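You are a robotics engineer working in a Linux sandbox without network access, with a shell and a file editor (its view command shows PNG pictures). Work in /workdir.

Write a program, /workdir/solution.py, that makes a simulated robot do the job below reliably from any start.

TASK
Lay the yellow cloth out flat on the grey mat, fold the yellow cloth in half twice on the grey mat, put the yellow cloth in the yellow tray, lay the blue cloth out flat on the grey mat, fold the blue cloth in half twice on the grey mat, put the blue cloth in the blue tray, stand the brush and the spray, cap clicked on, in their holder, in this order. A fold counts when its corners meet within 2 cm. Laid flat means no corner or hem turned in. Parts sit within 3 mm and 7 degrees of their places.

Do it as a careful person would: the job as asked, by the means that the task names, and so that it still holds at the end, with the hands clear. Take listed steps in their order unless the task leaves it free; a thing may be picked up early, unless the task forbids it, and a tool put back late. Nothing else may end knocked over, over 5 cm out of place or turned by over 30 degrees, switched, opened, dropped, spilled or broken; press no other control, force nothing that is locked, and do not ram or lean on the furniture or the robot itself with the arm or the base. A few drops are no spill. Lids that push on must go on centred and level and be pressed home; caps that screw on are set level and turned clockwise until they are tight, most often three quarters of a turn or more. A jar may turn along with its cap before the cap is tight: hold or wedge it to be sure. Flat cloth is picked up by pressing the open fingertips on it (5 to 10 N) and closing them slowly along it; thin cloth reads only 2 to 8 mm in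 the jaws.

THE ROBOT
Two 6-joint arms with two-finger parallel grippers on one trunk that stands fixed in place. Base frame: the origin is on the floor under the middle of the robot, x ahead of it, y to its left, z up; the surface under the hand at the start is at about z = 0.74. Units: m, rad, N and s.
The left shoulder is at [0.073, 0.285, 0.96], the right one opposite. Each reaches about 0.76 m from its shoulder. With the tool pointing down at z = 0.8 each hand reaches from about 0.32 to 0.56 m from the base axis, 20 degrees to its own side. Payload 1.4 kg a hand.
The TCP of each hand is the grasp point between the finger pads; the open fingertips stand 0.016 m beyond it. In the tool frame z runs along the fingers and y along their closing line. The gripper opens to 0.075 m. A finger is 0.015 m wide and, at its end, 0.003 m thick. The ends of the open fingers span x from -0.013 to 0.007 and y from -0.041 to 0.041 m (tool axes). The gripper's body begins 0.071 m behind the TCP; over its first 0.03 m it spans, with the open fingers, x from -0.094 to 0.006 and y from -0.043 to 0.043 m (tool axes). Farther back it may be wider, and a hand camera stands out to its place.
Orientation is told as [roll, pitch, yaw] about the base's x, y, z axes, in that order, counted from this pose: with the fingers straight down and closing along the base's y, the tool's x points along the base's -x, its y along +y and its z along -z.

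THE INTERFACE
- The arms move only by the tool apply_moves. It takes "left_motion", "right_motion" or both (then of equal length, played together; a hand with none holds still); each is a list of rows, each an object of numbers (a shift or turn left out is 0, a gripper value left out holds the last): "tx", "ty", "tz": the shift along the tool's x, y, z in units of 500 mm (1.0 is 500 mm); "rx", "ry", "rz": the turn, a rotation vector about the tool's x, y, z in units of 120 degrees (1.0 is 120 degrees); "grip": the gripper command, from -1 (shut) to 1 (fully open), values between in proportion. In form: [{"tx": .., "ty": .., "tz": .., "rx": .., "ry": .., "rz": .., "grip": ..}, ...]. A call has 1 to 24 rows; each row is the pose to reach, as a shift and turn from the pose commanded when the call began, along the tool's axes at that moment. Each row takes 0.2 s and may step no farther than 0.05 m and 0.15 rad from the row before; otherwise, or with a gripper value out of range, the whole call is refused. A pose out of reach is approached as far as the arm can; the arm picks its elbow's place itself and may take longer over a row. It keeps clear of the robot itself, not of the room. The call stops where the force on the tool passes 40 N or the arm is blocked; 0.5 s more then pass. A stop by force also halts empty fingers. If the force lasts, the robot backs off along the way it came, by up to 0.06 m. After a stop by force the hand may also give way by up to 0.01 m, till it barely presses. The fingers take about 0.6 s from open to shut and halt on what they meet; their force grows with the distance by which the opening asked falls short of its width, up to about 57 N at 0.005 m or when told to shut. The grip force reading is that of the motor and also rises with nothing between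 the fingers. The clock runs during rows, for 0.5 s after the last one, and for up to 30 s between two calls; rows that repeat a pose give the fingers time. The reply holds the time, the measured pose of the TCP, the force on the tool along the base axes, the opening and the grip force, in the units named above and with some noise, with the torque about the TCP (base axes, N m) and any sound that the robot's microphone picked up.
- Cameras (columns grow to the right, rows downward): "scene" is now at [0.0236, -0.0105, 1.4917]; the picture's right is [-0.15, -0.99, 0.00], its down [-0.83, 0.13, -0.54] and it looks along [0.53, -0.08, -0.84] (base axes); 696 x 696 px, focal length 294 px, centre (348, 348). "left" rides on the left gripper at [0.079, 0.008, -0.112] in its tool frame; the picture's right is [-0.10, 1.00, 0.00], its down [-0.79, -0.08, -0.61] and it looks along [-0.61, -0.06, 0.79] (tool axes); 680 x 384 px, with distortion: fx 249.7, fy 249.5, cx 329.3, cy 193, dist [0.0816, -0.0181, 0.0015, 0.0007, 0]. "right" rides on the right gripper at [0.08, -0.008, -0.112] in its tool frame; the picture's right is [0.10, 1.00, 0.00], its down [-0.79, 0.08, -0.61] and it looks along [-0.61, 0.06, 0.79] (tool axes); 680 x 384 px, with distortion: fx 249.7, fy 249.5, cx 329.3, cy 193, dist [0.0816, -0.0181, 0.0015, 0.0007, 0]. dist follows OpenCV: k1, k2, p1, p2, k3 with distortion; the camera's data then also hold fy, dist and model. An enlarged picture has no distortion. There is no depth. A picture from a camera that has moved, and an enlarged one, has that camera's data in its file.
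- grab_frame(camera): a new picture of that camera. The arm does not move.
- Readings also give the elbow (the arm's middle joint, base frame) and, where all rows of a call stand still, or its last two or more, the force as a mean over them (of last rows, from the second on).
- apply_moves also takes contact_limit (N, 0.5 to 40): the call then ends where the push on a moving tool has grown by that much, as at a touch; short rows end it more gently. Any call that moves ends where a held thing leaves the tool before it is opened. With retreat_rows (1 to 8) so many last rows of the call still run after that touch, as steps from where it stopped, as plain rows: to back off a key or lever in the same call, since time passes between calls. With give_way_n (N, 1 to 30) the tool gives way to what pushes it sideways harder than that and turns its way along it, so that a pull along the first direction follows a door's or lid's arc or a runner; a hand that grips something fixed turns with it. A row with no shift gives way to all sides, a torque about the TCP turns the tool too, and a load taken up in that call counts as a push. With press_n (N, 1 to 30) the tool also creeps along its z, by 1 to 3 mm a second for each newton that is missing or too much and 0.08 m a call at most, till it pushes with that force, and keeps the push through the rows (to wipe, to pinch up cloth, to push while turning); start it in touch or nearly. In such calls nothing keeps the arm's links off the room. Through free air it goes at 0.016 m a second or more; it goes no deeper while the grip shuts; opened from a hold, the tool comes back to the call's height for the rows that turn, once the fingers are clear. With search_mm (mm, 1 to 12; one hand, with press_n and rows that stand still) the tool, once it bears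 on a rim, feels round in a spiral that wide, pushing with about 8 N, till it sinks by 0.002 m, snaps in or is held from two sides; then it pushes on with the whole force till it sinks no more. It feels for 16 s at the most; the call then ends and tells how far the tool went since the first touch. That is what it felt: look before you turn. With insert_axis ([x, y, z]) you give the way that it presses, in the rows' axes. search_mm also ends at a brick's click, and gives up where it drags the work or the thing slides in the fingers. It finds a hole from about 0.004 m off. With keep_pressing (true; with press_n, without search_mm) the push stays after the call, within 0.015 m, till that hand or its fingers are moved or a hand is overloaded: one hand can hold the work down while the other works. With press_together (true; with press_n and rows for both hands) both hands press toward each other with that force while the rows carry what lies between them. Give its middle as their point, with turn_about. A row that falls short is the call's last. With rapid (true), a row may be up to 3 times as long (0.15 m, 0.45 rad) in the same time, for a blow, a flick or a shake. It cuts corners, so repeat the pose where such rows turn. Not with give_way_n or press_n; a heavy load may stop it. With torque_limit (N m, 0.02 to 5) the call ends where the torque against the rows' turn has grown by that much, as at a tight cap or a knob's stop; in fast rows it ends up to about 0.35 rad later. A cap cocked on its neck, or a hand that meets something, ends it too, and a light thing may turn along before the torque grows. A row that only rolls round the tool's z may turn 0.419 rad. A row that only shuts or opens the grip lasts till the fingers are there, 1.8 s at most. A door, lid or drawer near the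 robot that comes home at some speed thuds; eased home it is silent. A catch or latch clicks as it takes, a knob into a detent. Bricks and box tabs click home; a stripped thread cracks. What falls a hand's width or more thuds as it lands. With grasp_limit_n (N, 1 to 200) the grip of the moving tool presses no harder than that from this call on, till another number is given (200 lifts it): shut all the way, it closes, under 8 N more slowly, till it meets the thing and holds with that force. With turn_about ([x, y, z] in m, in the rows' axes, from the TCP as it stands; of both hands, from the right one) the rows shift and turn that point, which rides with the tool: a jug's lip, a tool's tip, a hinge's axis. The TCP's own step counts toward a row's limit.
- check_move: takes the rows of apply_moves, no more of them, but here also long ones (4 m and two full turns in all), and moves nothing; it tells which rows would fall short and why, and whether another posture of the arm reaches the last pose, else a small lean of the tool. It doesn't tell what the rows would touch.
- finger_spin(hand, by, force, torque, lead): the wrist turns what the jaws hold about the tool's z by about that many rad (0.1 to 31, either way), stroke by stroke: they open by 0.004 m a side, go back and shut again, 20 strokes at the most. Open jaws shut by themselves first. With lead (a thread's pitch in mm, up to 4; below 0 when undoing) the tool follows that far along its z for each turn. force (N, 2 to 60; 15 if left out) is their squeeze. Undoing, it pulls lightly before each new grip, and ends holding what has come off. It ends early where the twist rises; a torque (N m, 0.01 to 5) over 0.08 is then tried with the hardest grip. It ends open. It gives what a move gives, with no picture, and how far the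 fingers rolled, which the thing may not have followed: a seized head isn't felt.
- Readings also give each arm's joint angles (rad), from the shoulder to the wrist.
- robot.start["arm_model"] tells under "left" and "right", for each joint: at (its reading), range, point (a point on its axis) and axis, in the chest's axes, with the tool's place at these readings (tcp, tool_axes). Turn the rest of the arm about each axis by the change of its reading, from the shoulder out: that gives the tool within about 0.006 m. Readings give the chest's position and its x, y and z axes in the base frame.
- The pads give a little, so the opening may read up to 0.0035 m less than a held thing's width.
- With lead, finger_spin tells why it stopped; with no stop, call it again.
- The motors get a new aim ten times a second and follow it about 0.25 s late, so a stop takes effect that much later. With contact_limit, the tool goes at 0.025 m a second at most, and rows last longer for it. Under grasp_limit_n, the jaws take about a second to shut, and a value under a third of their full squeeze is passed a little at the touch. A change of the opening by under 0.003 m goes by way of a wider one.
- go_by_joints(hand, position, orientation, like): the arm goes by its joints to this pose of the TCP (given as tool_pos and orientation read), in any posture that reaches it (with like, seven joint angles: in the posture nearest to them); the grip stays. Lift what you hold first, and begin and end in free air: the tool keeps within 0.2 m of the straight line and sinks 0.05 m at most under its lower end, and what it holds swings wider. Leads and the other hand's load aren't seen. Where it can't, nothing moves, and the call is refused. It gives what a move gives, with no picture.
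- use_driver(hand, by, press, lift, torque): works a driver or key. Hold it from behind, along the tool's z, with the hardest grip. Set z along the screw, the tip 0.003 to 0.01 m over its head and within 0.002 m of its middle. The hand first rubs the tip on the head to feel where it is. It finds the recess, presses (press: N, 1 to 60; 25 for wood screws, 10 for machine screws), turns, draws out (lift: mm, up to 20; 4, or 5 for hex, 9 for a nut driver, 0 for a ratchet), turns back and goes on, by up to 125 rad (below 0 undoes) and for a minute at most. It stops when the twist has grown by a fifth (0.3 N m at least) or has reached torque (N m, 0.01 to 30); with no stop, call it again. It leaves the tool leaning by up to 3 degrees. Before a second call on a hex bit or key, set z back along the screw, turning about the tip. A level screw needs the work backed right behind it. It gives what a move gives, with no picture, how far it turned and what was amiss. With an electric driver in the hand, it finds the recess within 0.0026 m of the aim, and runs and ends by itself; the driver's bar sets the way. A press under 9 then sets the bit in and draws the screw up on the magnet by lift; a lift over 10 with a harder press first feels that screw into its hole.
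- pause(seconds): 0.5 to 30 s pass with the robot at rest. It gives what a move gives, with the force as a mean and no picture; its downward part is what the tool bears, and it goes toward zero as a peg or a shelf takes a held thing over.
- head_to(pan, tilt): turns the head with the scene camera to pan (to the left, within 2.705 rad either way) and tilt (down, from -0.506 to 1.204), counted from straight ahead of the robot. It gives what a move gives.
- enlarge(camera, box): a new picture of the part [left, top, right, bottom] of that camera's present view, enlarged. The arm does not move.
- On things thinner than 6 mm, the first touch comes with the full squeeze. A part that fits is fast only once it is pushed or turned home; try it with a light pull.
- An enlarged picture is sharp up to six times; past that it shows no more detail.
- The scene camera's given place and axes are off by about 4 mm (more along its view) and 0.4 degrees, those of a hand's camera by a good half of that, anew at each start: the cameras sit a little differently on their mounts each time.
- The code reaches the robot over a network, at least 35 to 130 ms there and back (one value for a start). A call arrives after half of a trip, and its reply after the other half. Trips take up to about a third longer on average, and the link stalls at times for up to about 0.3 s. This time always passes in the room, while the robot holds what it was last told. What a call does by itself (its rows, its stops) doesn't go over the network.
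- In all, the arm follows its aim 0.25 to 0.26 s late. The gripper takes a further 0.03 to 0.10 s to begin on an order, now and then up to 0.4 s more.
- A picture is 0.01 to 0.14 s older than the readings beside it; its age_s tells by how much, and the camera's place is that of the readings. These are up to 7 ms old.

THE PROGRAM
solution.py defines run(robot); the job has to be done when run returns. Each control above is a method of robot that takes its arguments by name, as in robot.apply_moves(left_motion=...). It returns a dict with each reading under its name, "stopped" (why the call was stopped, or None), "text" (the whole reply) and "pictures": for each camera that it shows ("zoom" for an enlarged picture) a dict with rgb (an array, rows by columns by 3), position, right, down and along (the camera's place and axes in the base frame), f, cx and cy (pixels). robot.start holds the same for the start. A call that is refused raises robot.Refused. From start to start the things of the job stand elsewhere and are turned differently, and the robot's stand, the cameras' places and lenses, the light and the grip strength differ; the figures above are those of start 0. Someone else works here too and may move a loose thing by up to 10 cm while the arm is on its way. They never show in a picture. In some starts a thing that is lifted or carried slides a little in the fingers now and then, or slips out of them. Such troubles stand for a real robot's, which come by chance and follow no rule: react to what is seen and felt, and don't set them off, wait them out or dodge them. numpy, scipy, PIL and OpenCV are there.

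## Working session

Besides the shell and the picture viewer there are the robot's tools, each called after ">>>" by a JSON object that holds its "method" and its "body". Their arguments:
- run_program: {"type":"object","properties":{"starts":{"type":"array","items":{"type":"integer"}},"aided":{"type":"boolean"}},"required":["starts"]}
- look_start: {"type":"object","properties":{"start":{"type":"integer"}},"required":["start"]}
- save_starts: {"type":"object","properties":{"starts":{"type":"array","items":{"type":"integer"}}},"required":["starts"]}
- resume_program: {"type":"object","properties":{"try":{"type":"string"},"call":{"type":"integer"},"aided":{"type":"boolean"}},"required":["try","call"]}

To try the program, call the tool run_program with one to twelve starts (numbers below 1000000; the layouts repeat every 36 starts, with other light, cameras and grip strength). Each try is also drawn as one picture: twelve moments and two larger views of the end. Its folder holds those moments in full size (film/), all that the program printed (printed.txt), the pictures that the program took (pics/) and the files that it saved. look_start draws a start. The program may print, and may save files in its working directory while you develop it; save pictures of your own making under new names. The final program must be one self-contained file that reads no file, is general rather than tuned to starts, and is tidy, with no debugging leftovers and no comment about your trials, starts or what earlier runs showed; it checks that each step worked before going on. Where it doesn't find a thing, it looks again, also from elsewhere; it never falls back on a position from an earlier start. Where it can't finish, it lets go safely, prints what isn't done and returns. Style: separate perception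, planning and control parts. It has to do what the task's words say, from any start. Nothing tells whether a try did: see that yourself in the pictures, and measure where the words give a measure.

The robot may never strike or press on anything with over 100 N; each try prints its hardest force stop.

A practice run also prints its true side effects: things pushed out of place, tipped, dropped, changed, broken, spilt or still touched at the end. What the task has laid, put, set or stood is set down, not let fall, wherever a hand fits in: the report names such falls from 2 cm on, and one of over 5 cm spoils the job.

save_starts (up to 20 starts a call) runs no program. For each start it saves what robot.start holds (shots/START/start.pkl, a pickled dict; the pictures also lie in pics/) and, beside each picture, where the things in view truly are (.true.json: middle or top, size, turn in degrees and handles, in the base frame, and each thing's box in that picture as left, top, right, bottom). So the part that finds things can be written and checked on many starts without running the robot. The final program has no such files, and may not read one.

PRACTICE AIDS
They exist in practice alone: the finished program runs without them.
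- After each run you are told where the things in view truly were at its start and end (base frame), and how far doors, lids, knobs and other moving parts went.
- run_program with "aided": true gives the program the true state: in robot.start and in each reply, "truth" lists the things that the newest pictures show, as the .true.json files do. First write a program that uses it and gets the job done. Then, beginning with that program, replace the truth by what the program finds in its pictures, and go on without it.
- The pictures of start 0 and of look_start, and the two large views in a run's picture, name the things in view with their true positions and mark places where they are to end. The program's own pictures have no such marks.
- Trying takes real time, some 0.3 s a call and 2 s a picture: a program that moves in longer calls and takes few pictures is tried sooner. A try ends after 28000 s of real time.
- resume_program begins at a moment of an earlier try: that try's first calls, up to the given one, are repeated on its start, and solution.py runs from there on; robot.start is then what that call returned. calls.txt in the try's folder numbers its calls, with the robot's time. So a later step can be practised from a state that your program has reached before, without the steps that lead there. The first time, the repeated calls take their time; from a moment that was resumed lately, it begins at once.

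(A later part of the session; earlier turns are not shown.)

```bash
cd /workdir; cat > solution.py <<'E'
import numpy as np, time, os, sys
from PIL import Image
def run(robot):
    print(os.getcwd(), sys.version)
    print(robot.start.get('truth'))
    t=time.time()
    r=robot.go_by_joints(hand='left',position=[0.2,0.5,1.0],orientation=[0,0,0.8]); print(r['text'], r['pictures'].keys(), time.time()-t)
    r=robot.apply_moves(right_motion=[{'tz':-0.05}]); print(r['text'], r['pictures'].keys(), list(r.keys()), time.time()-t)
    r=robot.head_to(pan=0,tilt=1.0); print(r['text'], r['pictures'].keys(), time.time()-t)
    r=robot.grab_frame(camera='scene'); print(r['text'], r['pictures'].keys(), time.time()-t)
    p=r['pictures']['scene']
    def px(P):
        d=np.array(P)-p['position']; z=d@p['along']
        return p['cx']+p['f']*(d@p['right'])/z, p['cy']+p['f']*(d@p['down'])/z
    for P,h in (([0.34,0.263,0.75],58),([0.4,-0.29,0.75],58),([0.43,-0.47,0.76],58),([0.43,0,0.74],180)):
        u,v=px(P)
        r=robot.enlarge(camera='scene',box=[int(u-h),int(v-h),int(u+h),int(v+h)]); print(r['text'], r['pictures'].keys(), time.time()-t)
        z=r['pictures']['zoom']; print({k:(v if k!='rgb' else v.shape) for k,v in z.items()})
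    r=robot.enlarge(camera='right',box=[260,130,480,290]); 
    z=r['pictures']['zoom']; print({k:(v if k!='rgb' else v.shape) for k,v in z.items()})
    r=robot.check_move(left_motion=[{'tx':-1.0}]); print(r)
E
```

```text
(no output)
```

>>> {"method": "run_program", "body": {"starts": [0], "aided": true}}

```text
start 0: the program ran to its end; ended at 5 s after 10 calls; force stops 0; side effects: none; picture: runs/004_start0/film.png
truly, at the start (base frame, m): yellow cloth middle [0.34, 0.263, 0.753]; grey mat top [0.433, 0.01, 0.74], turned -90.0 degrees; yellow tray top [0.573, 0.282, 0.744], turned -90.0 degrees; blue cloth middle [0.4, -0.291, 0.752]; blue tray top [0.573, -0.262, 0.744], turned -90.0 degrees; screen spray middle [0.371, -0.538, 0.786], turned -27.0 degrees; dust brush middle [0.495, -0.501, 0.787], turned 123.0 degrees; spray cap middle [0.325, -0.314, 0.754], turned 64.0 degrees; parcel box right front ear middle [0.297, -0.701, 0.741], turned to -0.0 degrees (shut 90.0, open 0.0); parcel box inner wall middle [0.418, -0.648, 0.741], turned to -0.0 degrees (shut 90.0, open 0.0); mended phone middle [0.468, -0.565, 0.748], turned -174.0 degrees; parcel box wall top middle [0.418, -0.675, 0.741], turned to -0.0 degrees (shut 90.0, open 0.0); parcel box front wall middle [0.418, -0.703, 0.741], turned to -0.0 degrees (shut 90.0, open 0.0); parcel box right side middle [0.297, -0.793, 0.741], turned to 0.0 degrees (shut 90.0, open 0.0); parcel box middle [0.418, -0.793, 0.741], turned -180.0 degrees
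truly, at the end (base frame, m): yellow cloth middle [0.34, 0.263, 0.753]; grey mat top [0.433, 0.01, 0.74], turned -90.0 degrees; yellow tray top [0.573, 0.282, 0.744], turned -90.0 degrees; blue cloth middle [0.4, -0.291, 0.752]; blue tray top [0.573, -0.262, 0.744], turned -90.0 degrees; screen spray middle [0.371, -0.538, 0.786], turned -27.0 degrees; dust brush middle [0.495, -0.501, 0.787], turned 123.0 degrees; spray cap middle [0.325, -0.314, 0.754], turned 64.0 degrees; parcel box right front ear middle [0.297, -0.701, 0.741], turned to -0.0 degrees (shut 90.0, open 0.0); parcel box inner wall middle [0.418, -0.648, 0.741], turned to -0.0 degrees (shut 90.0, open 0.0); mended phone middle [0.468, -0.565, 0.748], turned -174.0 degrees; yellow tray middle [0.573, 0.282, 0.75], turned -90.0 degrees; parcel box wall top middle [0.418, -0.675, 0.741], turned to -0.0 degrees (shut 90.0, open 0.0); parcel box front wall middle [0.418, -0.703, 0.741], turned to -0.0 degrees (shut 90.0, open 0.0); parcel box right side middle [0.297, -0.793, 0.741], turned to 0.0 degrees (shut 90.0, open 0.0); parcel box middle [0.418, -0.793, 0.741], turned -180.0 degrees
truly, parts that move: parcel box right front ear turns from 90 (shut) to 0 (open) degrees: -0 at the start, -0 to -0 on the way, -0 at the end; parcel box inner wall turns from 90 (shut) to 0 (open) degrees: -0 at the start, -0 to -0 on the way, -0 at the end; parcel box wall top turns from 90 (shut) to 0 (open) degrees: -0 at the start, -0 to -0 on the way, -0 at the end; parcel box front wall turns from 90 (shut) to 0 (open) degrees: -0 at the start, -0 to -0 on the way, -0 at the end; parcel box right side turns from 90 (shut) to 0 (open) degrees: 0 at the start, 0 to 0 on the way, 0 at the end
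th': [{'name': 'yellow cloth', 'centre': [0.34, 0.263, 0.753], 'corners': [[0.404, 0.321, 0.741], [0.24, 0.305, 0.741], [0.278, 0.147, 0.741], [0.448, 0.195, 0.743]], 'top_z': 0.79}, {'name': 'grey mat', 'top': [0.433, 0.01, 0.74], 'size': [0.33, 0.33], 'yaw': -90.0}, {'name': 'yellow tray', 'top': [0.573, 0.282, 0.744], 'size': [0.17, 0.17], 'yaw': -90.0}, {'name': 'blue cloth', 'centre': [0.4, -0.291, 0.752], 'corners': [[0.379, -0.209, 0.741], [0.322, -0.205, 0.749], [0.405, -0.37, 0.742], [0.502, -0.332, 0.77]], 'top_z': 0.786}, {'name': 'blue tray', 'top': [0.573, -0.262, 0.744], 'size': [0.17, 0.17], 'yaw': -90.0}, {'name': 'screen spray', 'centre': [0.371, -0.538, 0.786], 'size': [0.032, 0.032, 0.092], 'yaw': -27.0, 'tilt': 0, 'foot_top_z': [0.74, 0.832]}, {'name': 'dust brush', 'centre': [0.495, -0.501, 0.787], 'size': [0.026, 0.026, 0.094], 'yaw': 123.0, 'tilt': 0, 'foot_top_z': [0.74, 0.834]}, {'name': 'spray cap', 'centre': [0.325, -0.314, 0.754], 'size': [0.024, 0.024, 0.029], 'yaw': 64.0, 'tilt': 0, 'foot_top_z': [0.74, 0.769]}, {'name': 'parcel box right front ear', 'centre': [0.297, -0.701, 0.741], 'handles': [[0.302, -0.678, 0.741]], 'moves': 'turns', 'axis': [1.0, 0.0, 0.0], 'pivot': [0.297, -0.73, 0.741], 'now': -0.0, 'shut_open': [90.0, 0.0]}, {'name': 'parcel box inner wall', 'centre': [0.418, -0.648, 0.741], 'handles': [[0.418, -0.633, 0.741]], 'moves': 'turns', 'axis': [1.0, 0.0, 0.0], 'pivot': [0.418, -0.672, 0.741], 'now': -0.0, 'shut_open': [90.0, 0.0]}, {'name': 'mended phone', 'centre': [0.468, -0.565, 0.748], 'size': [0.112, 0.048, 0.016], 'yaw': -174.0, 'tilt': 0, 'foot_top_z': [0.74, 0.756]}, {'name': 'yellow tray', 'centre': [0.573, 0.282, 0.75], 'size': [0.176, 0.176, 0.02], 'yaw': -90.0, 'tilt': 0, 'foot_top_z': [0.74, 0.76]}, {'name': 'parcel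 box wall top', 'centre': [0.418, -0.675, 0.741], 'moves': 'turns', 'axis': [1.0, 0.0, 0.0], 'pivot': [0.418, -0.679, 0.741], 'now': -0.0, 'shut_open': [90.0, 0.0]}, {'name': 'parcel box front wall', 'centre': [0.418, -0.703, 0.741], 'moves': 'turns', 'axis': [1.0, 0.0, 0.0], 'pivot': [0.418, -0.727, 0.741], 'now': -0.0, 'shut_open': [90.0, 0.0]}, {'name': 'parcel box right side', 'centre': [0.297, -0.793, 0.741], 'moves': 'turns', 'axis': [0.0, 1.0, 0.0], 'pivot': [0.321, -0.793, 0.741], 'now': 0.0, 'shut_open': [90.0, 0.0]}, {'name': 'parcel box', 'centre': [0.418, -0.793, 0.741], 'size': [0.193, 0.133, 0.003], 'yaw': -180.0, 'tilt': 0, 'foot_top_z': [0.74, 0.743]}], 'pictures': {}}
```

```bash
cd /workdir; ls -R runs/004_start0; cut -c1-420 runs/004_start0/printed.txt; cat runs/004_start0/calls.txt
```

```text
runs/004_start0:
calls.txt
film
film.png
pics
printed.txt
solution.py

runs/004_start0/film:
00_0s.png
01_0s.png
02_0s.png
03_4s.png
04_4s.png
05_4s.png
06_4s.png
07_4s.png
08_4s.png
09_5s.png
10_5s.png
11_5s.png

runs/004_start0/pics:
000_left.json
000_left.png
000_right.json
000_right.png
000_scene.json
000_scene.png
004_scene.json
004_scene.png
005_zoom.json
005_zoom.png
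006_zoom.json
006_zoom.png
007_zoom.json
007_zoom.png
008_zoom.json
008_zoom.png
009_zoom.json
009_zoom.png
/workdir/runs/004_start0 3.13.15 (main, Aug  5 2026, 12:25:43) [GCC 15.3.0]
[{'name': 'yellow cloth', 'centre': [0.34, 0.263, 0.753], 'corners': [[0.404, 0.321, 0.741], [0.24, 0.305, 0.741], [0.278, 0.147, 0.741], [0.448, 0.195, 0.743]], 'top_z': 0.79}, {'name': 'grey mat', 'top': [0.433, 0.01, 0.74], 'size': [0.33, 0.33], 'yaw': -90.0}, {'name': 'yellow tray', 'top': [0.573, 0.282, 0.744], 'size': [0.17, 0.17], 'yaw': -90.0}, {'name': 'blue cloth', 'centre': [0.4, -0.291, 0.752], 'corners':
time_s: 1.9
left_tool_pos: [0.3074, 0.4039, 0.9971]
left_orientation: [-0.111, -0.025, 0.435]
left_force: [2.2, -1.9, -0.2]
left_torque: [0.02, -0.06, 0.0]
left_gripper_width: 0.0749
left_gripper_force: 0.0
left_joint angles: [-0.461, 0.133, 0.0, 1.616, 1.372, 1.459, -0.028]
left_elbow: [0.1086, 0.3251, 1.2212]
right_tool_pos: [0.2046, -0.5154, 0.9952]
right_orientation: [-0.012, 0.003, -0.005]
right_force: [0.7, 1.1, -1.1]
right_torque: [0.0, 0.02, -0.05]
right_gripper_width: 0.0746
right_gripper_force: 0.1
right_joint angles: [-0.846, 0.047, 0.0, 1.717, 1.368, 1.581, -0.841]
right_elbow: [0.0821, -0.3263, 1.2239]
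the left forearm leant on something, up to 36 N
chest position: [-0.0002, 0.0001, 0.9601]
chest axes: [[1.0, 0.0002, 0.0], [-0.0002, 1.0, 0.0001], [0.0, -0.0001, 1.0]]
head pan, tilt: [-0.15, 1.0]
stops so far: 1
stopped (left hand): the arm was blocked (forearm on something outside); the commanded pose is now the measured one dict_keys([]) 1.883849859237671
time_s: 2.7
left_tool_pos: [0.3073, 0.404, 0.9971]
left_orientation: [-0.109, -0.023, 0.435]
left_force: [-0.9, -2.3, -1.2]
left_torque: [-0.1, -0.05, -0.03]
left_gripper_width: 0.0749
left_gripper_force: 0.1
left_joint angles: [-0.461, 0.134, 0.0, 1.616, 1.372, 1.463, -0.026]
left_elbow: [0.1086, 0.3251, 1.2212]
right_tool_pos: [0.2038, -0.5143, 1.0193]
right_orientation: [-0.014, 0.0, -0.005]
right_force: [-2.8, 3.9, -4.5]
right_torque: [-0.05, -0.03, -0.02]
right_gripper_width: 0.0746
right_gripper_force: 0.1
right_joint angles: [-0.845, 0.049, 0.0, 1.62, 1.463, 1.581, -0.84]
right_elbow: [0.0797, -0.3255, 1.2219]
right joints allow a turn about the tool's z of: [3.142, -1.222]
chest position: [-0.0001, -0.0, 0.9601]
chest axes: [[1.0, 0.0, 0.0], [0.0, 1.0, 0.0001], [0.0, -0.0001, 1.0]]
head pan, tilt: [-0.15, 1.0]
stops so far: 1 dict_keys([]) ['stopped', 'text', 'time_s', 'left_tool_pos', 'left_orientation', 'left_force', 'left_torque', 'left_gripper_width', 'left_gripper_force', 'left_joint angles', 'left_elbow', 'right_tool_pos', 'right_orientation', 'right_force', 'right_torque', 'right_gripper_width', 'right_gripper_force', 'right_joint angles', 'right_elbow', "right joints allow a turn about the tool's z of", 'chest posi
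time_s: 3.9
left_tool_pos: [0.3073, 0.404, 0.9971]
left_orientation: [-0.109, -0.023, 0.435]
left_force: [-0.3, -1.6, -0.6]
left_torque: [-0.11, -0.02, -0.05]
left_gripper_width: 0.0749
left_gripper_force: 0.1
left_joint angles: [-0.461, 0.134, 0.0, 1.616, 1.372, 1.463, -0.026]
left_elbow: [0.1086, 0.3251, 1.2212]
right_tool_pos: [0.2037, -0.514, 1.0195]
right_orientation: [-0.014, 0.002, -0.005]
right_force: [-2.4, 2.5, -1.9]
right_torque: [-0.03, -0.06, -0.05]
right_gripper_width: 0.0746
right_gripper_force: 0.0
right_joint angles: [-0.845, 0.049, 0.0, 1.62, 1.464, 1.581, -0.84]
right_elbow: [0.0797, -0.3255, 1.2219]
chest position: [-0.0001, -0.0, 0.9601]
chest axes: [[1.0, 0.0, 0.0], [0.0, 1.0, 0.0001], [0.0, -0.0001, 1.0]]
head pan, tilt: [0.0, 1.0]
stops so far: 1 dict_keys([]) 3.590111017227173
taken dict_keys(['scene']) 5.307699680328369
6.00 times; it has an f, cx and cy of its own dict_keys(['zoom']) 6.714907884597778
{'position': array([ 2.4400e-02, -1.0000e-04,  1.4917e+00]), 'right': array([ 2.e-04, -1.e+00, -1.e-04]), 'down': array([-8.412e-01, -1.000e-04, -5.407e-01]), 'along': array([ 5.407e-01,  2.000e-04, -8.412e-01]), 'f': 1763.7, 'cx': 936.0, 'cy': 48.0, 'age_s': 0.052, 'rgb': (696, 696, 3)}
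6.00 times; it has an f, cx and cy of its own dict_keys(['zoom']) 8.114656686782837
{'position': array([ 2.4400e-02, -1.0000e-04,  1.4917e+00]), 'right': array([ 2.e-04, -1.e+00, -1.e-04]), 'down': array([-8.412e-01, -1.000e-04, -5.407e-01]), 'along': array([ 5.407e-01,  2.000e-04, -8.412e-01]), 'f': 1763.7, 'cx': -270.0, 'cy': 168.0, 'age_s': 0.038, 'rgb': (696, 696, 3)}
6.00 times; it has an f, cx and cy of its own dict_keys(['zoom']) 9.64554500579834
{'position': array([ 2.4400e-02, -1.0000e-04,  1.4917e+00]), 'right': array([ 2.e-04, -1.e+00, -1.e-04]), 'down': array([-8.412e-01, -1.000e-04, -5.407e-01]), 'along': array([ 5.407e-01,  2.000e-04, -8.412e-01]), 'f': 1763.7, 'cx': -642.0, 'cy': 234.0, 'age_s': 0.024, 'rgb': (696, 696, 3)}
1.93 times; it has an f, cx and cy of its own dict_keys(['zoom']) 10.937378644943237
{'position': array([ 2.4400e-02, -1.0000e-04,  1.4917e+00]), 'right': array([ 2.e-04, -1.e+00, -1.e-04]), 'down': array([-8.412e-01, -1.000e-04, -5.407e-01]), 'along': array([ 5.407e-01,  2.000e-04, -8.412e-01]), 'f': 568.3, 'cx': 348.0, 'cy': 305.5, 'age_s': 0.024, 'rgb': (696, 696, 3)}
{'position': array([ 0.1238, -0.5199,  1.1314]), 'right': array([-0.0916,  0.9956, -0.0151]), 'down': array([0.7887, 0.0818, 0.6092]), 'along': array([ 0.6078,  0.044 , -0.7928]), 'f': 607.4, 'cx': 245.4, 'cy': 152.3, 'age_s': 0.041, 'rgb': (385, 680, 3)}
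{'stopped': None, 'text': 'left hand would fall short: row 1 (row 1: joint 4 at its end (1 is at the shoulder); short by 0.4 m and 0.0 rad; no clear posture reaches the last pose from here)', 'left hand would fall short': 'row 1 (row 1: joint 4 at its end (1 is at the shoulder); short by 0.4 m and 0.0 rad; no clear posture reaches the last pose from here)', 'truth': [{'name': 'yellow cloth', 'centre': [0.34, 0.263, 0
1 1.9 s go_by_joints
2 2.7 s apply_moves
3 3.9 s head_to
4 4.0 s grab_frame
5 4.1 s enlarge
6 4.2 s enlarge
7 4.3 s enlarge
8 4.5 s enlarge
9 4.6 s enlarge
10 4.7 s check_move
```

View /workdir/runs/004_start0/film.png

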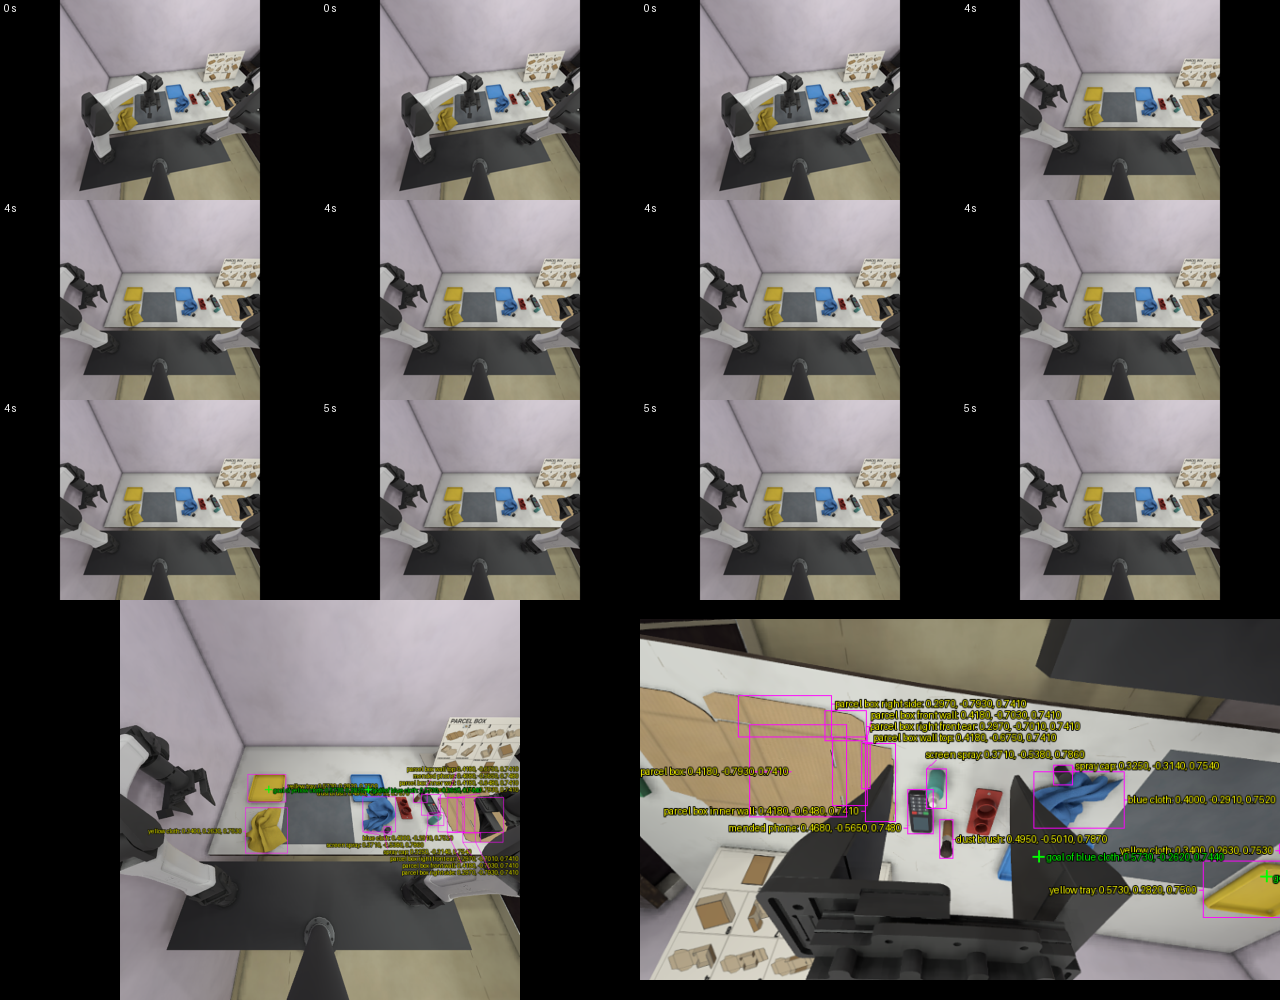

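```bash
cd /workdir; python3 -c "
from PIL import Image
W=Image.new('RGB',(1392,1392))
for i,n in enumerate(['005','006','007','008']):
    W.paste(Image.open(f'runs/004_start0/pics/{n}_zoom.png'),((i%2)*696,(i//2)*696))
W.save('pics/a.png')"
```

```text
(no output)
```

View /workdir/pics/a.png

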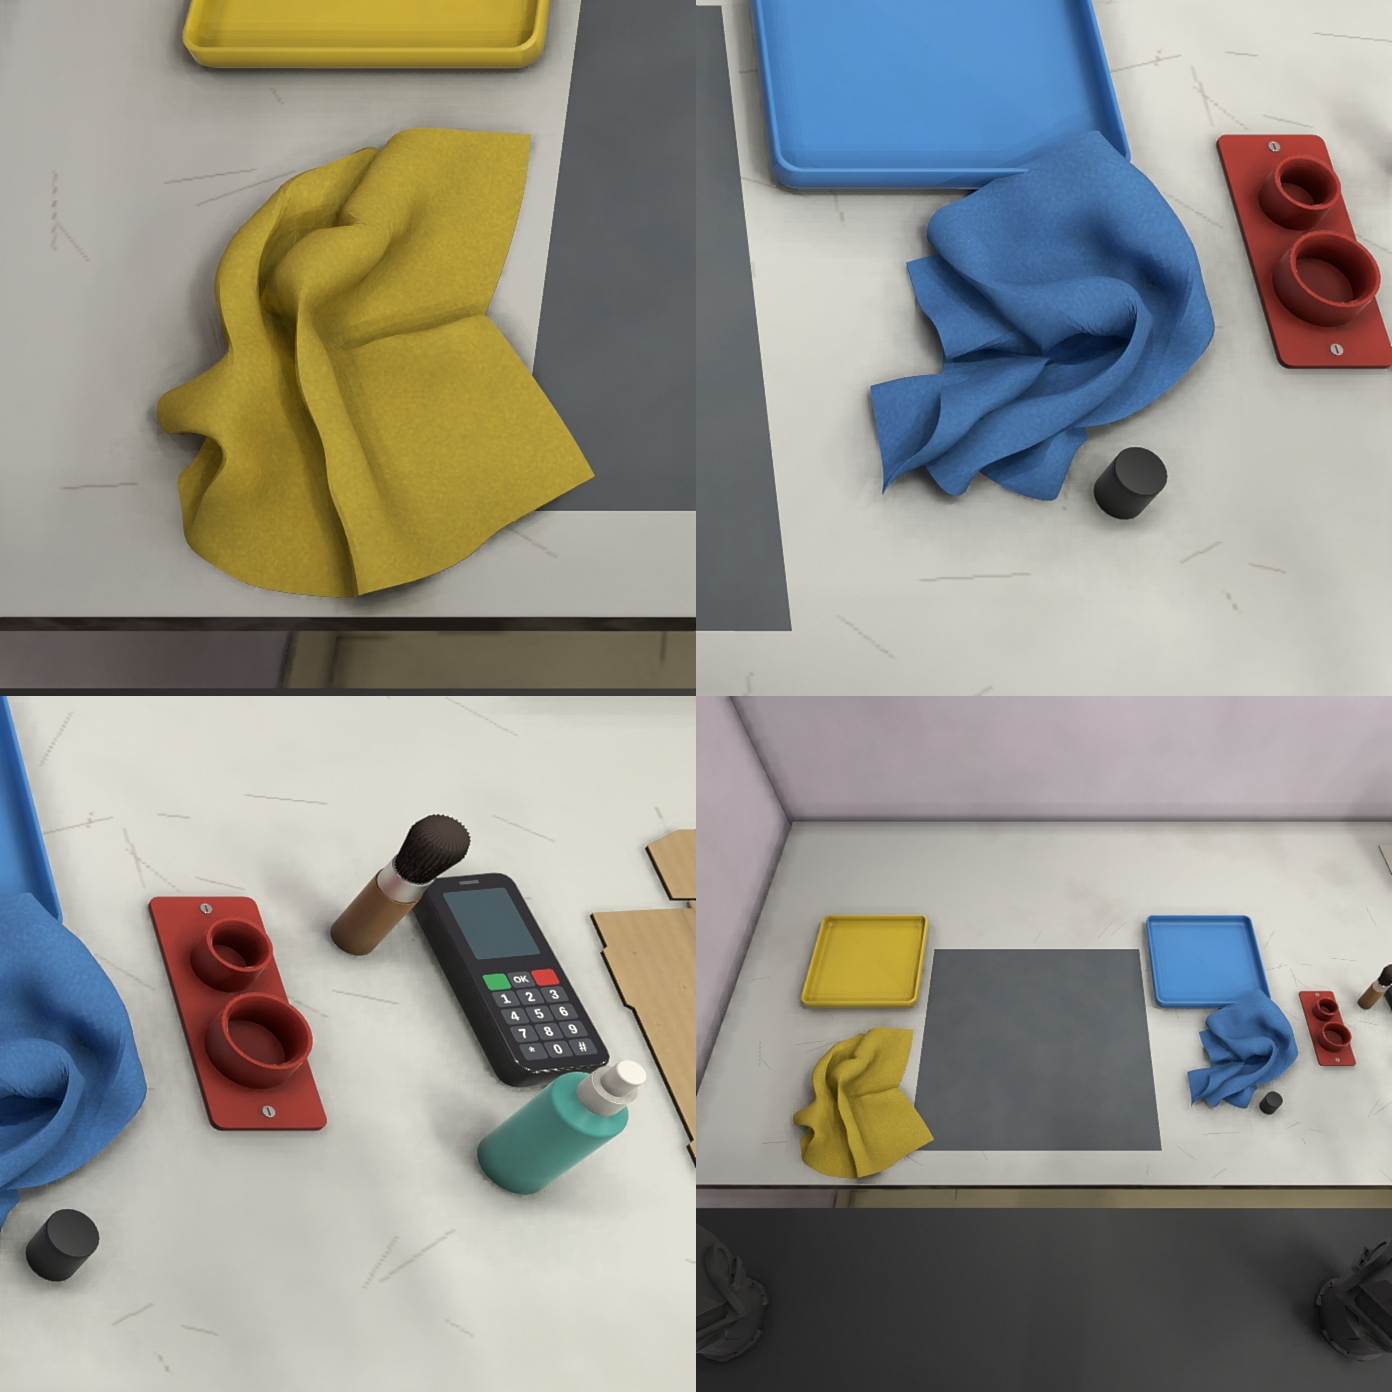

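```bash
cd /workdir; cat > kin0.py <<'E'
import pickle,numpy as np
from scipy.spatial.transform import Rotation as Rot
np.set_printoptions(precision=4,suppress=True,linewidth=150)
def fk(m,q):
    R=np.eye(3);p=np.zeros(3);pts=[];axs=[]
    for i in range(7):
        a=np.array(m['axis'][i]);c=np.array(m['point'][i])
        pts.append(R@c+p);axs.append(R@a)
        if not a.any(): continue
        r=Rot.from_rotvec(a/np.linalg.norm(a)*(q[i]-m['at'][i])).as_matrix()
        p=p+R@(c-r@c);R=R@r
    return R@np.array(m['tcp'])+p,R@np.array(m['tool_axes']).T,np.array(pts),np.array(axs)
for s in [0,1,5]:
    st=pickle.load(open(f'shots/{s}/start.pkl','rb'))
    for h in['left','right']:
        m=st['arm_model'][h]
        p,R,pts,axs=fk(m,[0,0,0,np.pi/2,np.pi/2,np.pi/2,0])
        print(s,h,p,'\n',R,'\n',np.c_[pts,axs]) if s==0 else print(s,h,p)
st=pickle.load(open(f'shots/0/start.pkl','rb'))
print(fk(st['arm_model']['left'],[-0.461, 0.133, 0.0, 1.616, 1.372, 1.459, -0.028])[0]+[0,0,.96], [0.3074, 0.4039, 0.9971])
R=fk(st['arm_model']['left'],[-0.461, 0.133, 0.0, 1.616, 1.372, 1.459, -0.028])[1]
D=np.diag([-1,1,-1])
print(Rot.from_matrix(R@D).as_euler('xyz'),[-0.111, -0.025, 0.435])
E
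python3 kin0.py
```

```text
0 left [0.281  0.3    0.0836] 
 [[-1.      0.     -0.0002]
 [ 0.0001  1.      0.    ]
 [ 0.0002  0.     -1.    ]] 
 [[ 0.06    0.3    -0.0409  0.      0.     -1.    ]
 [ 0.08    0.3     0.      0.      1.      0.    ]
 [ 0.08    0.3     0.      0.      0.      0.    ]
 [ 0.08    0.3     0.264   0.      1.      0.    ]
 [ 0.3251  0.2999  0.324   0.      1.      0.    ]
 [ 0.3646  0.3     0.25    1.     -0.     -0.0002]
 [ 0.325   0.3     0.2147  0.0002 -0.      1.    ]]
0 right [ 0.281  -0.3     0.0837] 
 [[-1.     -0.0001  0.0001]
 [-0.0001  1.      0.    ]
 [-0.0001  0.     -1.    ]] 
 [[ 0.06   -0.3    -0.0409  0.      0.      1.    ]
 [ 0.08   -0.2999  0.     -0.0001  1.      0.    ]
 [ 0.08   -0.2999  0.      0.      0.      0.    ]
 [ 0.08   -0.3     0.264  -0.0001  1.     -0.    ]
 [ 0.325  -0.3     0.3241 -0.0001  1.     -0.    ]
 [ 0.3644 -0.3     0.25   -1.     -0.     -0.0001]
 [ 0.325  -0.3     0.2148  0.0001  0.     -1.    ]]
1 left [0.2811 0.3    0.0837]
1 right [ 0.2811 -0.3     0.0838]
5 left [0.281  0.3    0.0837]
5 right [ 0.2809 -0.3     0.0837]
[0.3074 0.4036 0.997 ] [0.3074, 0.4039, 0.9971]
[-0.1112 -0.0235  0.4331] [-0.111, -0.025, 0.435]
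```

```bash
mkdir -p /workdir/dev; cd /workdir; cat > dev/lib0.py <<'E'
import numpy as np, pickle, time
from scipy.spatial.transform import Rotation as Rot
np.set_printoptions(precision=4,suppress=True,linewidth=170)
DOWN=np.diag([-1.,1,-1])
HANDS=('left','right')
def rv(v): return Rot.from_rotvec(np.asarray(v,float)).as_matrix()
def lg(R): return Rot.from_matrix(R).as_rotvec()
def ori(e): return Rot.from_euler('xyz',e).as_matrix()@DOWN
def tool(yaw=0,lean=0): return rv([0,0,yaw])@rv([0,-lean,0])@DOWN
LO=np.array([-2.583,-1.535,0.035,-1.535,0.035,-2.059]);HI=np.array([3.019,2.059,3.054,1.535,3.106,2.059])
def ik(hand,p,R):
    s=1 if hand=='left' else -1
    w=p-R@np.array([0.044,0,0.1664])-np.array([0.06,0.3*s,0.96])
    az=np.arctan2(w[1],w[0])
    M=rv([0,0,-az])@R@DOWN
    pitch,a5,a6=Rot.from_matrix(M).as_euler('YXZ')
    r=np.hypot(w[0],w[1])-0.02+0.074*np.sin(pitch); z=w[2]+0.074*np.cos(pitch)
    l1,l2=0.264,np.hypot(0.245,0.06); d=np.hypot(r,z)
    c=(l1*l1+l2*l2-d*d)/(2*l1*l2)
    if abs(c)>=1: return None
    el=np.arccos(c)
    q2=np.pi/2-np.arctan2(z,r)-np.arccos((l1*l1+d*d-l2*l2)/(2*l1*d))
    q3=np.pi-el+np.arctan2(0.06,0.245)
    q4=pitch-q2-(q3-np.pi/2)+np.pi/2
    return np.array([-s*az,q2,q3,q4,np.pi/2+s*a5,s*a6])
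def reach(hand,p,R):
    q=ik(hand,p,R)
    if q is None: return -1
    return min((q-LO).min(),(HI-q).min(),q[2]-0.45)
class Bot:
    def __init__(s,robot):
        s.r=robot; s.last=robot.start; s.log=[]
        s.cmd={h:s.meas(h) for h in HANDS}; s.grip={h:1. for h in HANDS}
    def meas(s,h): return np.array(s.last[h+'_tool_pos']),ori(s.last[h+'_orientation'])
    def call(s,name,**k):
        t=time.time(); r=getattr(s.r,name)(**k)
        if 'left_tool_pos' in r: s.last=r
        s.truth={t['name']:t for t in r.get('truth',[])} or getattr(s,'truth',{})
        return r
    def rows(s,h,path):
        p0,R0=s.cmd[h]; out=[]
        for p,R,g in path:
            d=R0.T@(p-p0)/0.5; w=lg(R0.T@R)/np.radians(120)
            out.append(dict(tx=d[0],ty=d[1],tz=d[2],rx=w[0],ry=w[1],rz=w[2],grip=g))
        return [{k:float(v) for k,v in r.items()} for r in out]
    def play(s,paths,**k):
        n=max(len(p) for p in paths.values())
        paths={h:p+[p[-1]]*(n-len(p)) for h,p in paths.items()}
        for i in range(0,n,24):
            r=s.call('apply_moves',**{h+'_motion':s.rows(h,p[i:i+24]) for h,p in paths.items()},**k)
            for h,p in paths.items():
                e=p[i:i+24][-1]; s.cmd[h]=(e[0],e[1]); s.grip[h]=e[2]
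                if r['stopped'] or 'press_n' in k: s.cmd[h]=s.meas(h)
            if r['stopped']:
                print('STOP',r['stopped']); break
        return r
    def path(s,ways,speed=0.2):
        # ways: hand -> list of (p,R,grip)
        out={h:[] for h in ways}; cur={h:(*s.cmd[h],s.grip[h]) for h in ways}
        for i in range(len(next(iter(ways.values())))):
            nx={h:tuple(c if v is None else v for v,c in zip(w[i],cur[h])) for h,w in ways.items()}
            n=1
            for h in ways:
                n=max(n,int(np.ceil(np.linalg.norm(np.array(nx[h][0])-cur[h][0])/(speed*0.2))),int(np.ceil(np.linalg.norm(lg(cur[h][1].T@nx[h][1]))/0.14)))
            for h in ways:
                p0,R0,g0=cur[h]; p1,R1,g1=nx[h]; p1=np.array(p1,float); w=lg(R0.T@R1)
                out[h]+=[(p0+(p1-p0)*k/n,R0@rv(w*k/n),g1) for k in range(1,n+1)]
                cur[h]=(p1,R1,g1)
        return out
    def go(s,h,p=None,R=None,g=None,speed=0.2,**k):
        return s.play(s.path({h:[(p,R,g)]},speed),**k)
    def via(s,ways,speed=0.2,**k): return s.play(s.path(ways,speed),**k)
    def lag(s,h):
        p,R=s.meas(h); return np.r_[(p-s.cmd[h][0])*1000,np.degrees(lg(R@s.cmd[h][1].T))].round(1)
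    def pic(s,cam,box=None,name=None):
        r=s.call('grab_frame',camera=cam) if box is None else s.call('enlarge',camera=cam,box=[int(b) for b in box])
        p=next(iter(r['pictures'].values()))
        if name: pickle.dump(dict(pic=p,last={k:v for k,v in s.last.items() if k not in('pictures','truth')},truth=s.truth),open(name+'.pkl','wb'))
        return p
def proj(p,P):
    d=np.asarray(P,float)-p['position']; z=d@p['along']
    return np.stack([p['cx']+p['f']*(d@p['right'])/z, p['cy']+p['f']*(d@p['down'])/z],-1)
E
python3 -c "
import sys; sys.path.insert(0,'dev')
from lib0 import *
for s in [0,1]:
  st=pickle.load(open(f'shots/{s}/start.pkl','rb'))
  for h in HANDS: print(ik(h,np.array(st[h+'_tool_pos']),ori(st[h+'_orientation'])),st[h+'_joint angles'])
print(ik('left',np.array([0.3074, 0.4039, 0.9971]),ori([-0.111, -0.025, 0.435])),[-0.461, 0.133, 0.0, 1.616, 1.372, 1.459, -0.028])
for lean in [0,10,20,30,40,50]:
  print(lean,[ [round(x,2) for x in np.arange(0.1,0.9,0.01) if reach('left',np.array([x,0.3,z]),tool(0,np.radians(lean)))>0.02][k] for z in (0.756,0.85,0.95,1.05) for k in (0,-1)] if lean>5 else [round(x,2) for x in np.arange(0.1,0.9,0.01) if reach('left',np.array([x,0.3,0.756]),tool(0,0))>0.02][-1])
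" | sed 's/np.float64//g'
cat > solution.py <<'E'
import sys; sys.path.insert(0,'/workdir/dev')
from lib0 import *
def run(robot):
    b=Bot(robot)
    mat=np.array([t for t in robot.start['truth'] if t['name']=='grey mat'][0]['top'])
    b.truth={t['name']:t for t in robot.start['truth']}
    b.via({'left':[([0.27,0.28,0.97],tool(0,0.1),1)],'right':[([0.27,-0.35,0.97],tool(0,0.1),1)]})
    b.call('head_to',pan=0,tilt=1.0)
    b.pic('scene',[200,200,500,500],'scene')
    rng=np.random.default_rng(1); k=0
    for h in HANDS:
        s=1 if h=='left' else -1
        for i in range(14):
            while True:
                p=mat+[rng.uniform(-0.2,0.1),rng.uniform(-0.15,0.15)+0.03*s,rng.uniform(0.1,0.24)]
                R=tool(-s*rng.uniform(-0.3,1.3),rng.uniform(0,0.6))
                if reach(h,p,R)>0.1 and all(reach(h,q,Q)>0.02 for q,Q,g in b.path({h:[(p,R,1)]})[h]): break
            r=b.go(h,p,R)
            print(h,p,b.lag(h),r[h+'_force'],r['time_s'])
            b.pic(h,None,f'c{k:02d}_{h}'); k+=1
        for i in range(4):
            p,R=b.cmd[h]
            for d in ([0.002,0,0],[0,0.002,0],[0,0,0.002]):
                m=b.meas(h)[0]
                b.go(h,b.cmd[h][0]+np.array(d)*(1 if i<3 else -1)); print('step',d,(b.meas(h)[0]-m)*1000,b.lag(h))
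        b.go(h,[0.27,0.28*s,0.97],tool(0,0.1))
E
```

```text
[0.8563 0.4637 1.3136 1.3565 1.5614 0.8523] [0.857, 0.464, 0.0, 1.312, 1.358, 1.56, 0.853]
[-0.8457  0.0486  1.7157  1.3703  1.581  -0.8408] [-0.845, 0.047, 0.0, 1.717, 1.37, 1.581, -0.841]
[0.5902 0.3539 1.4732 1.3107 1.565  0.5852] [0.59, 0.354, 0.0, 1.473, 1.311, 1.566, 0.586]
[0.7017 0.1515 1.5643 1.4208 1.5633 0.7007] [0.702, 0.154, 0.0, 1.564, 1.422, 1.564, 0.7]
[-0.4623  0.132   1.6163  1.3714  1.4592 -0.0274] [-0.461, 0.133, 0.0, 1.616, 1.372, 1.459, -0.028]
0 0.54
10 [(0.16), (0.58), (0.1), (0.57), (0.1), (0.53), (0.22), (0.41)]
20 [(0.21), (0.63), (0.1), (0.61), (0.1), (0.57), (0.17), (0.5)]
30 [(0.25), (0.67), (0.13), (0.66), (0.11), (0.62), (0.15), (0.56)]
40 [(0.3), (0.71), (0.18), (0.7), (0.14), (0.67), (0.14), (0.61)]
50 [(0.33), (0.74), (0.29), (0.74), (0.17), (0.71), (0.16), (0.66)]
```

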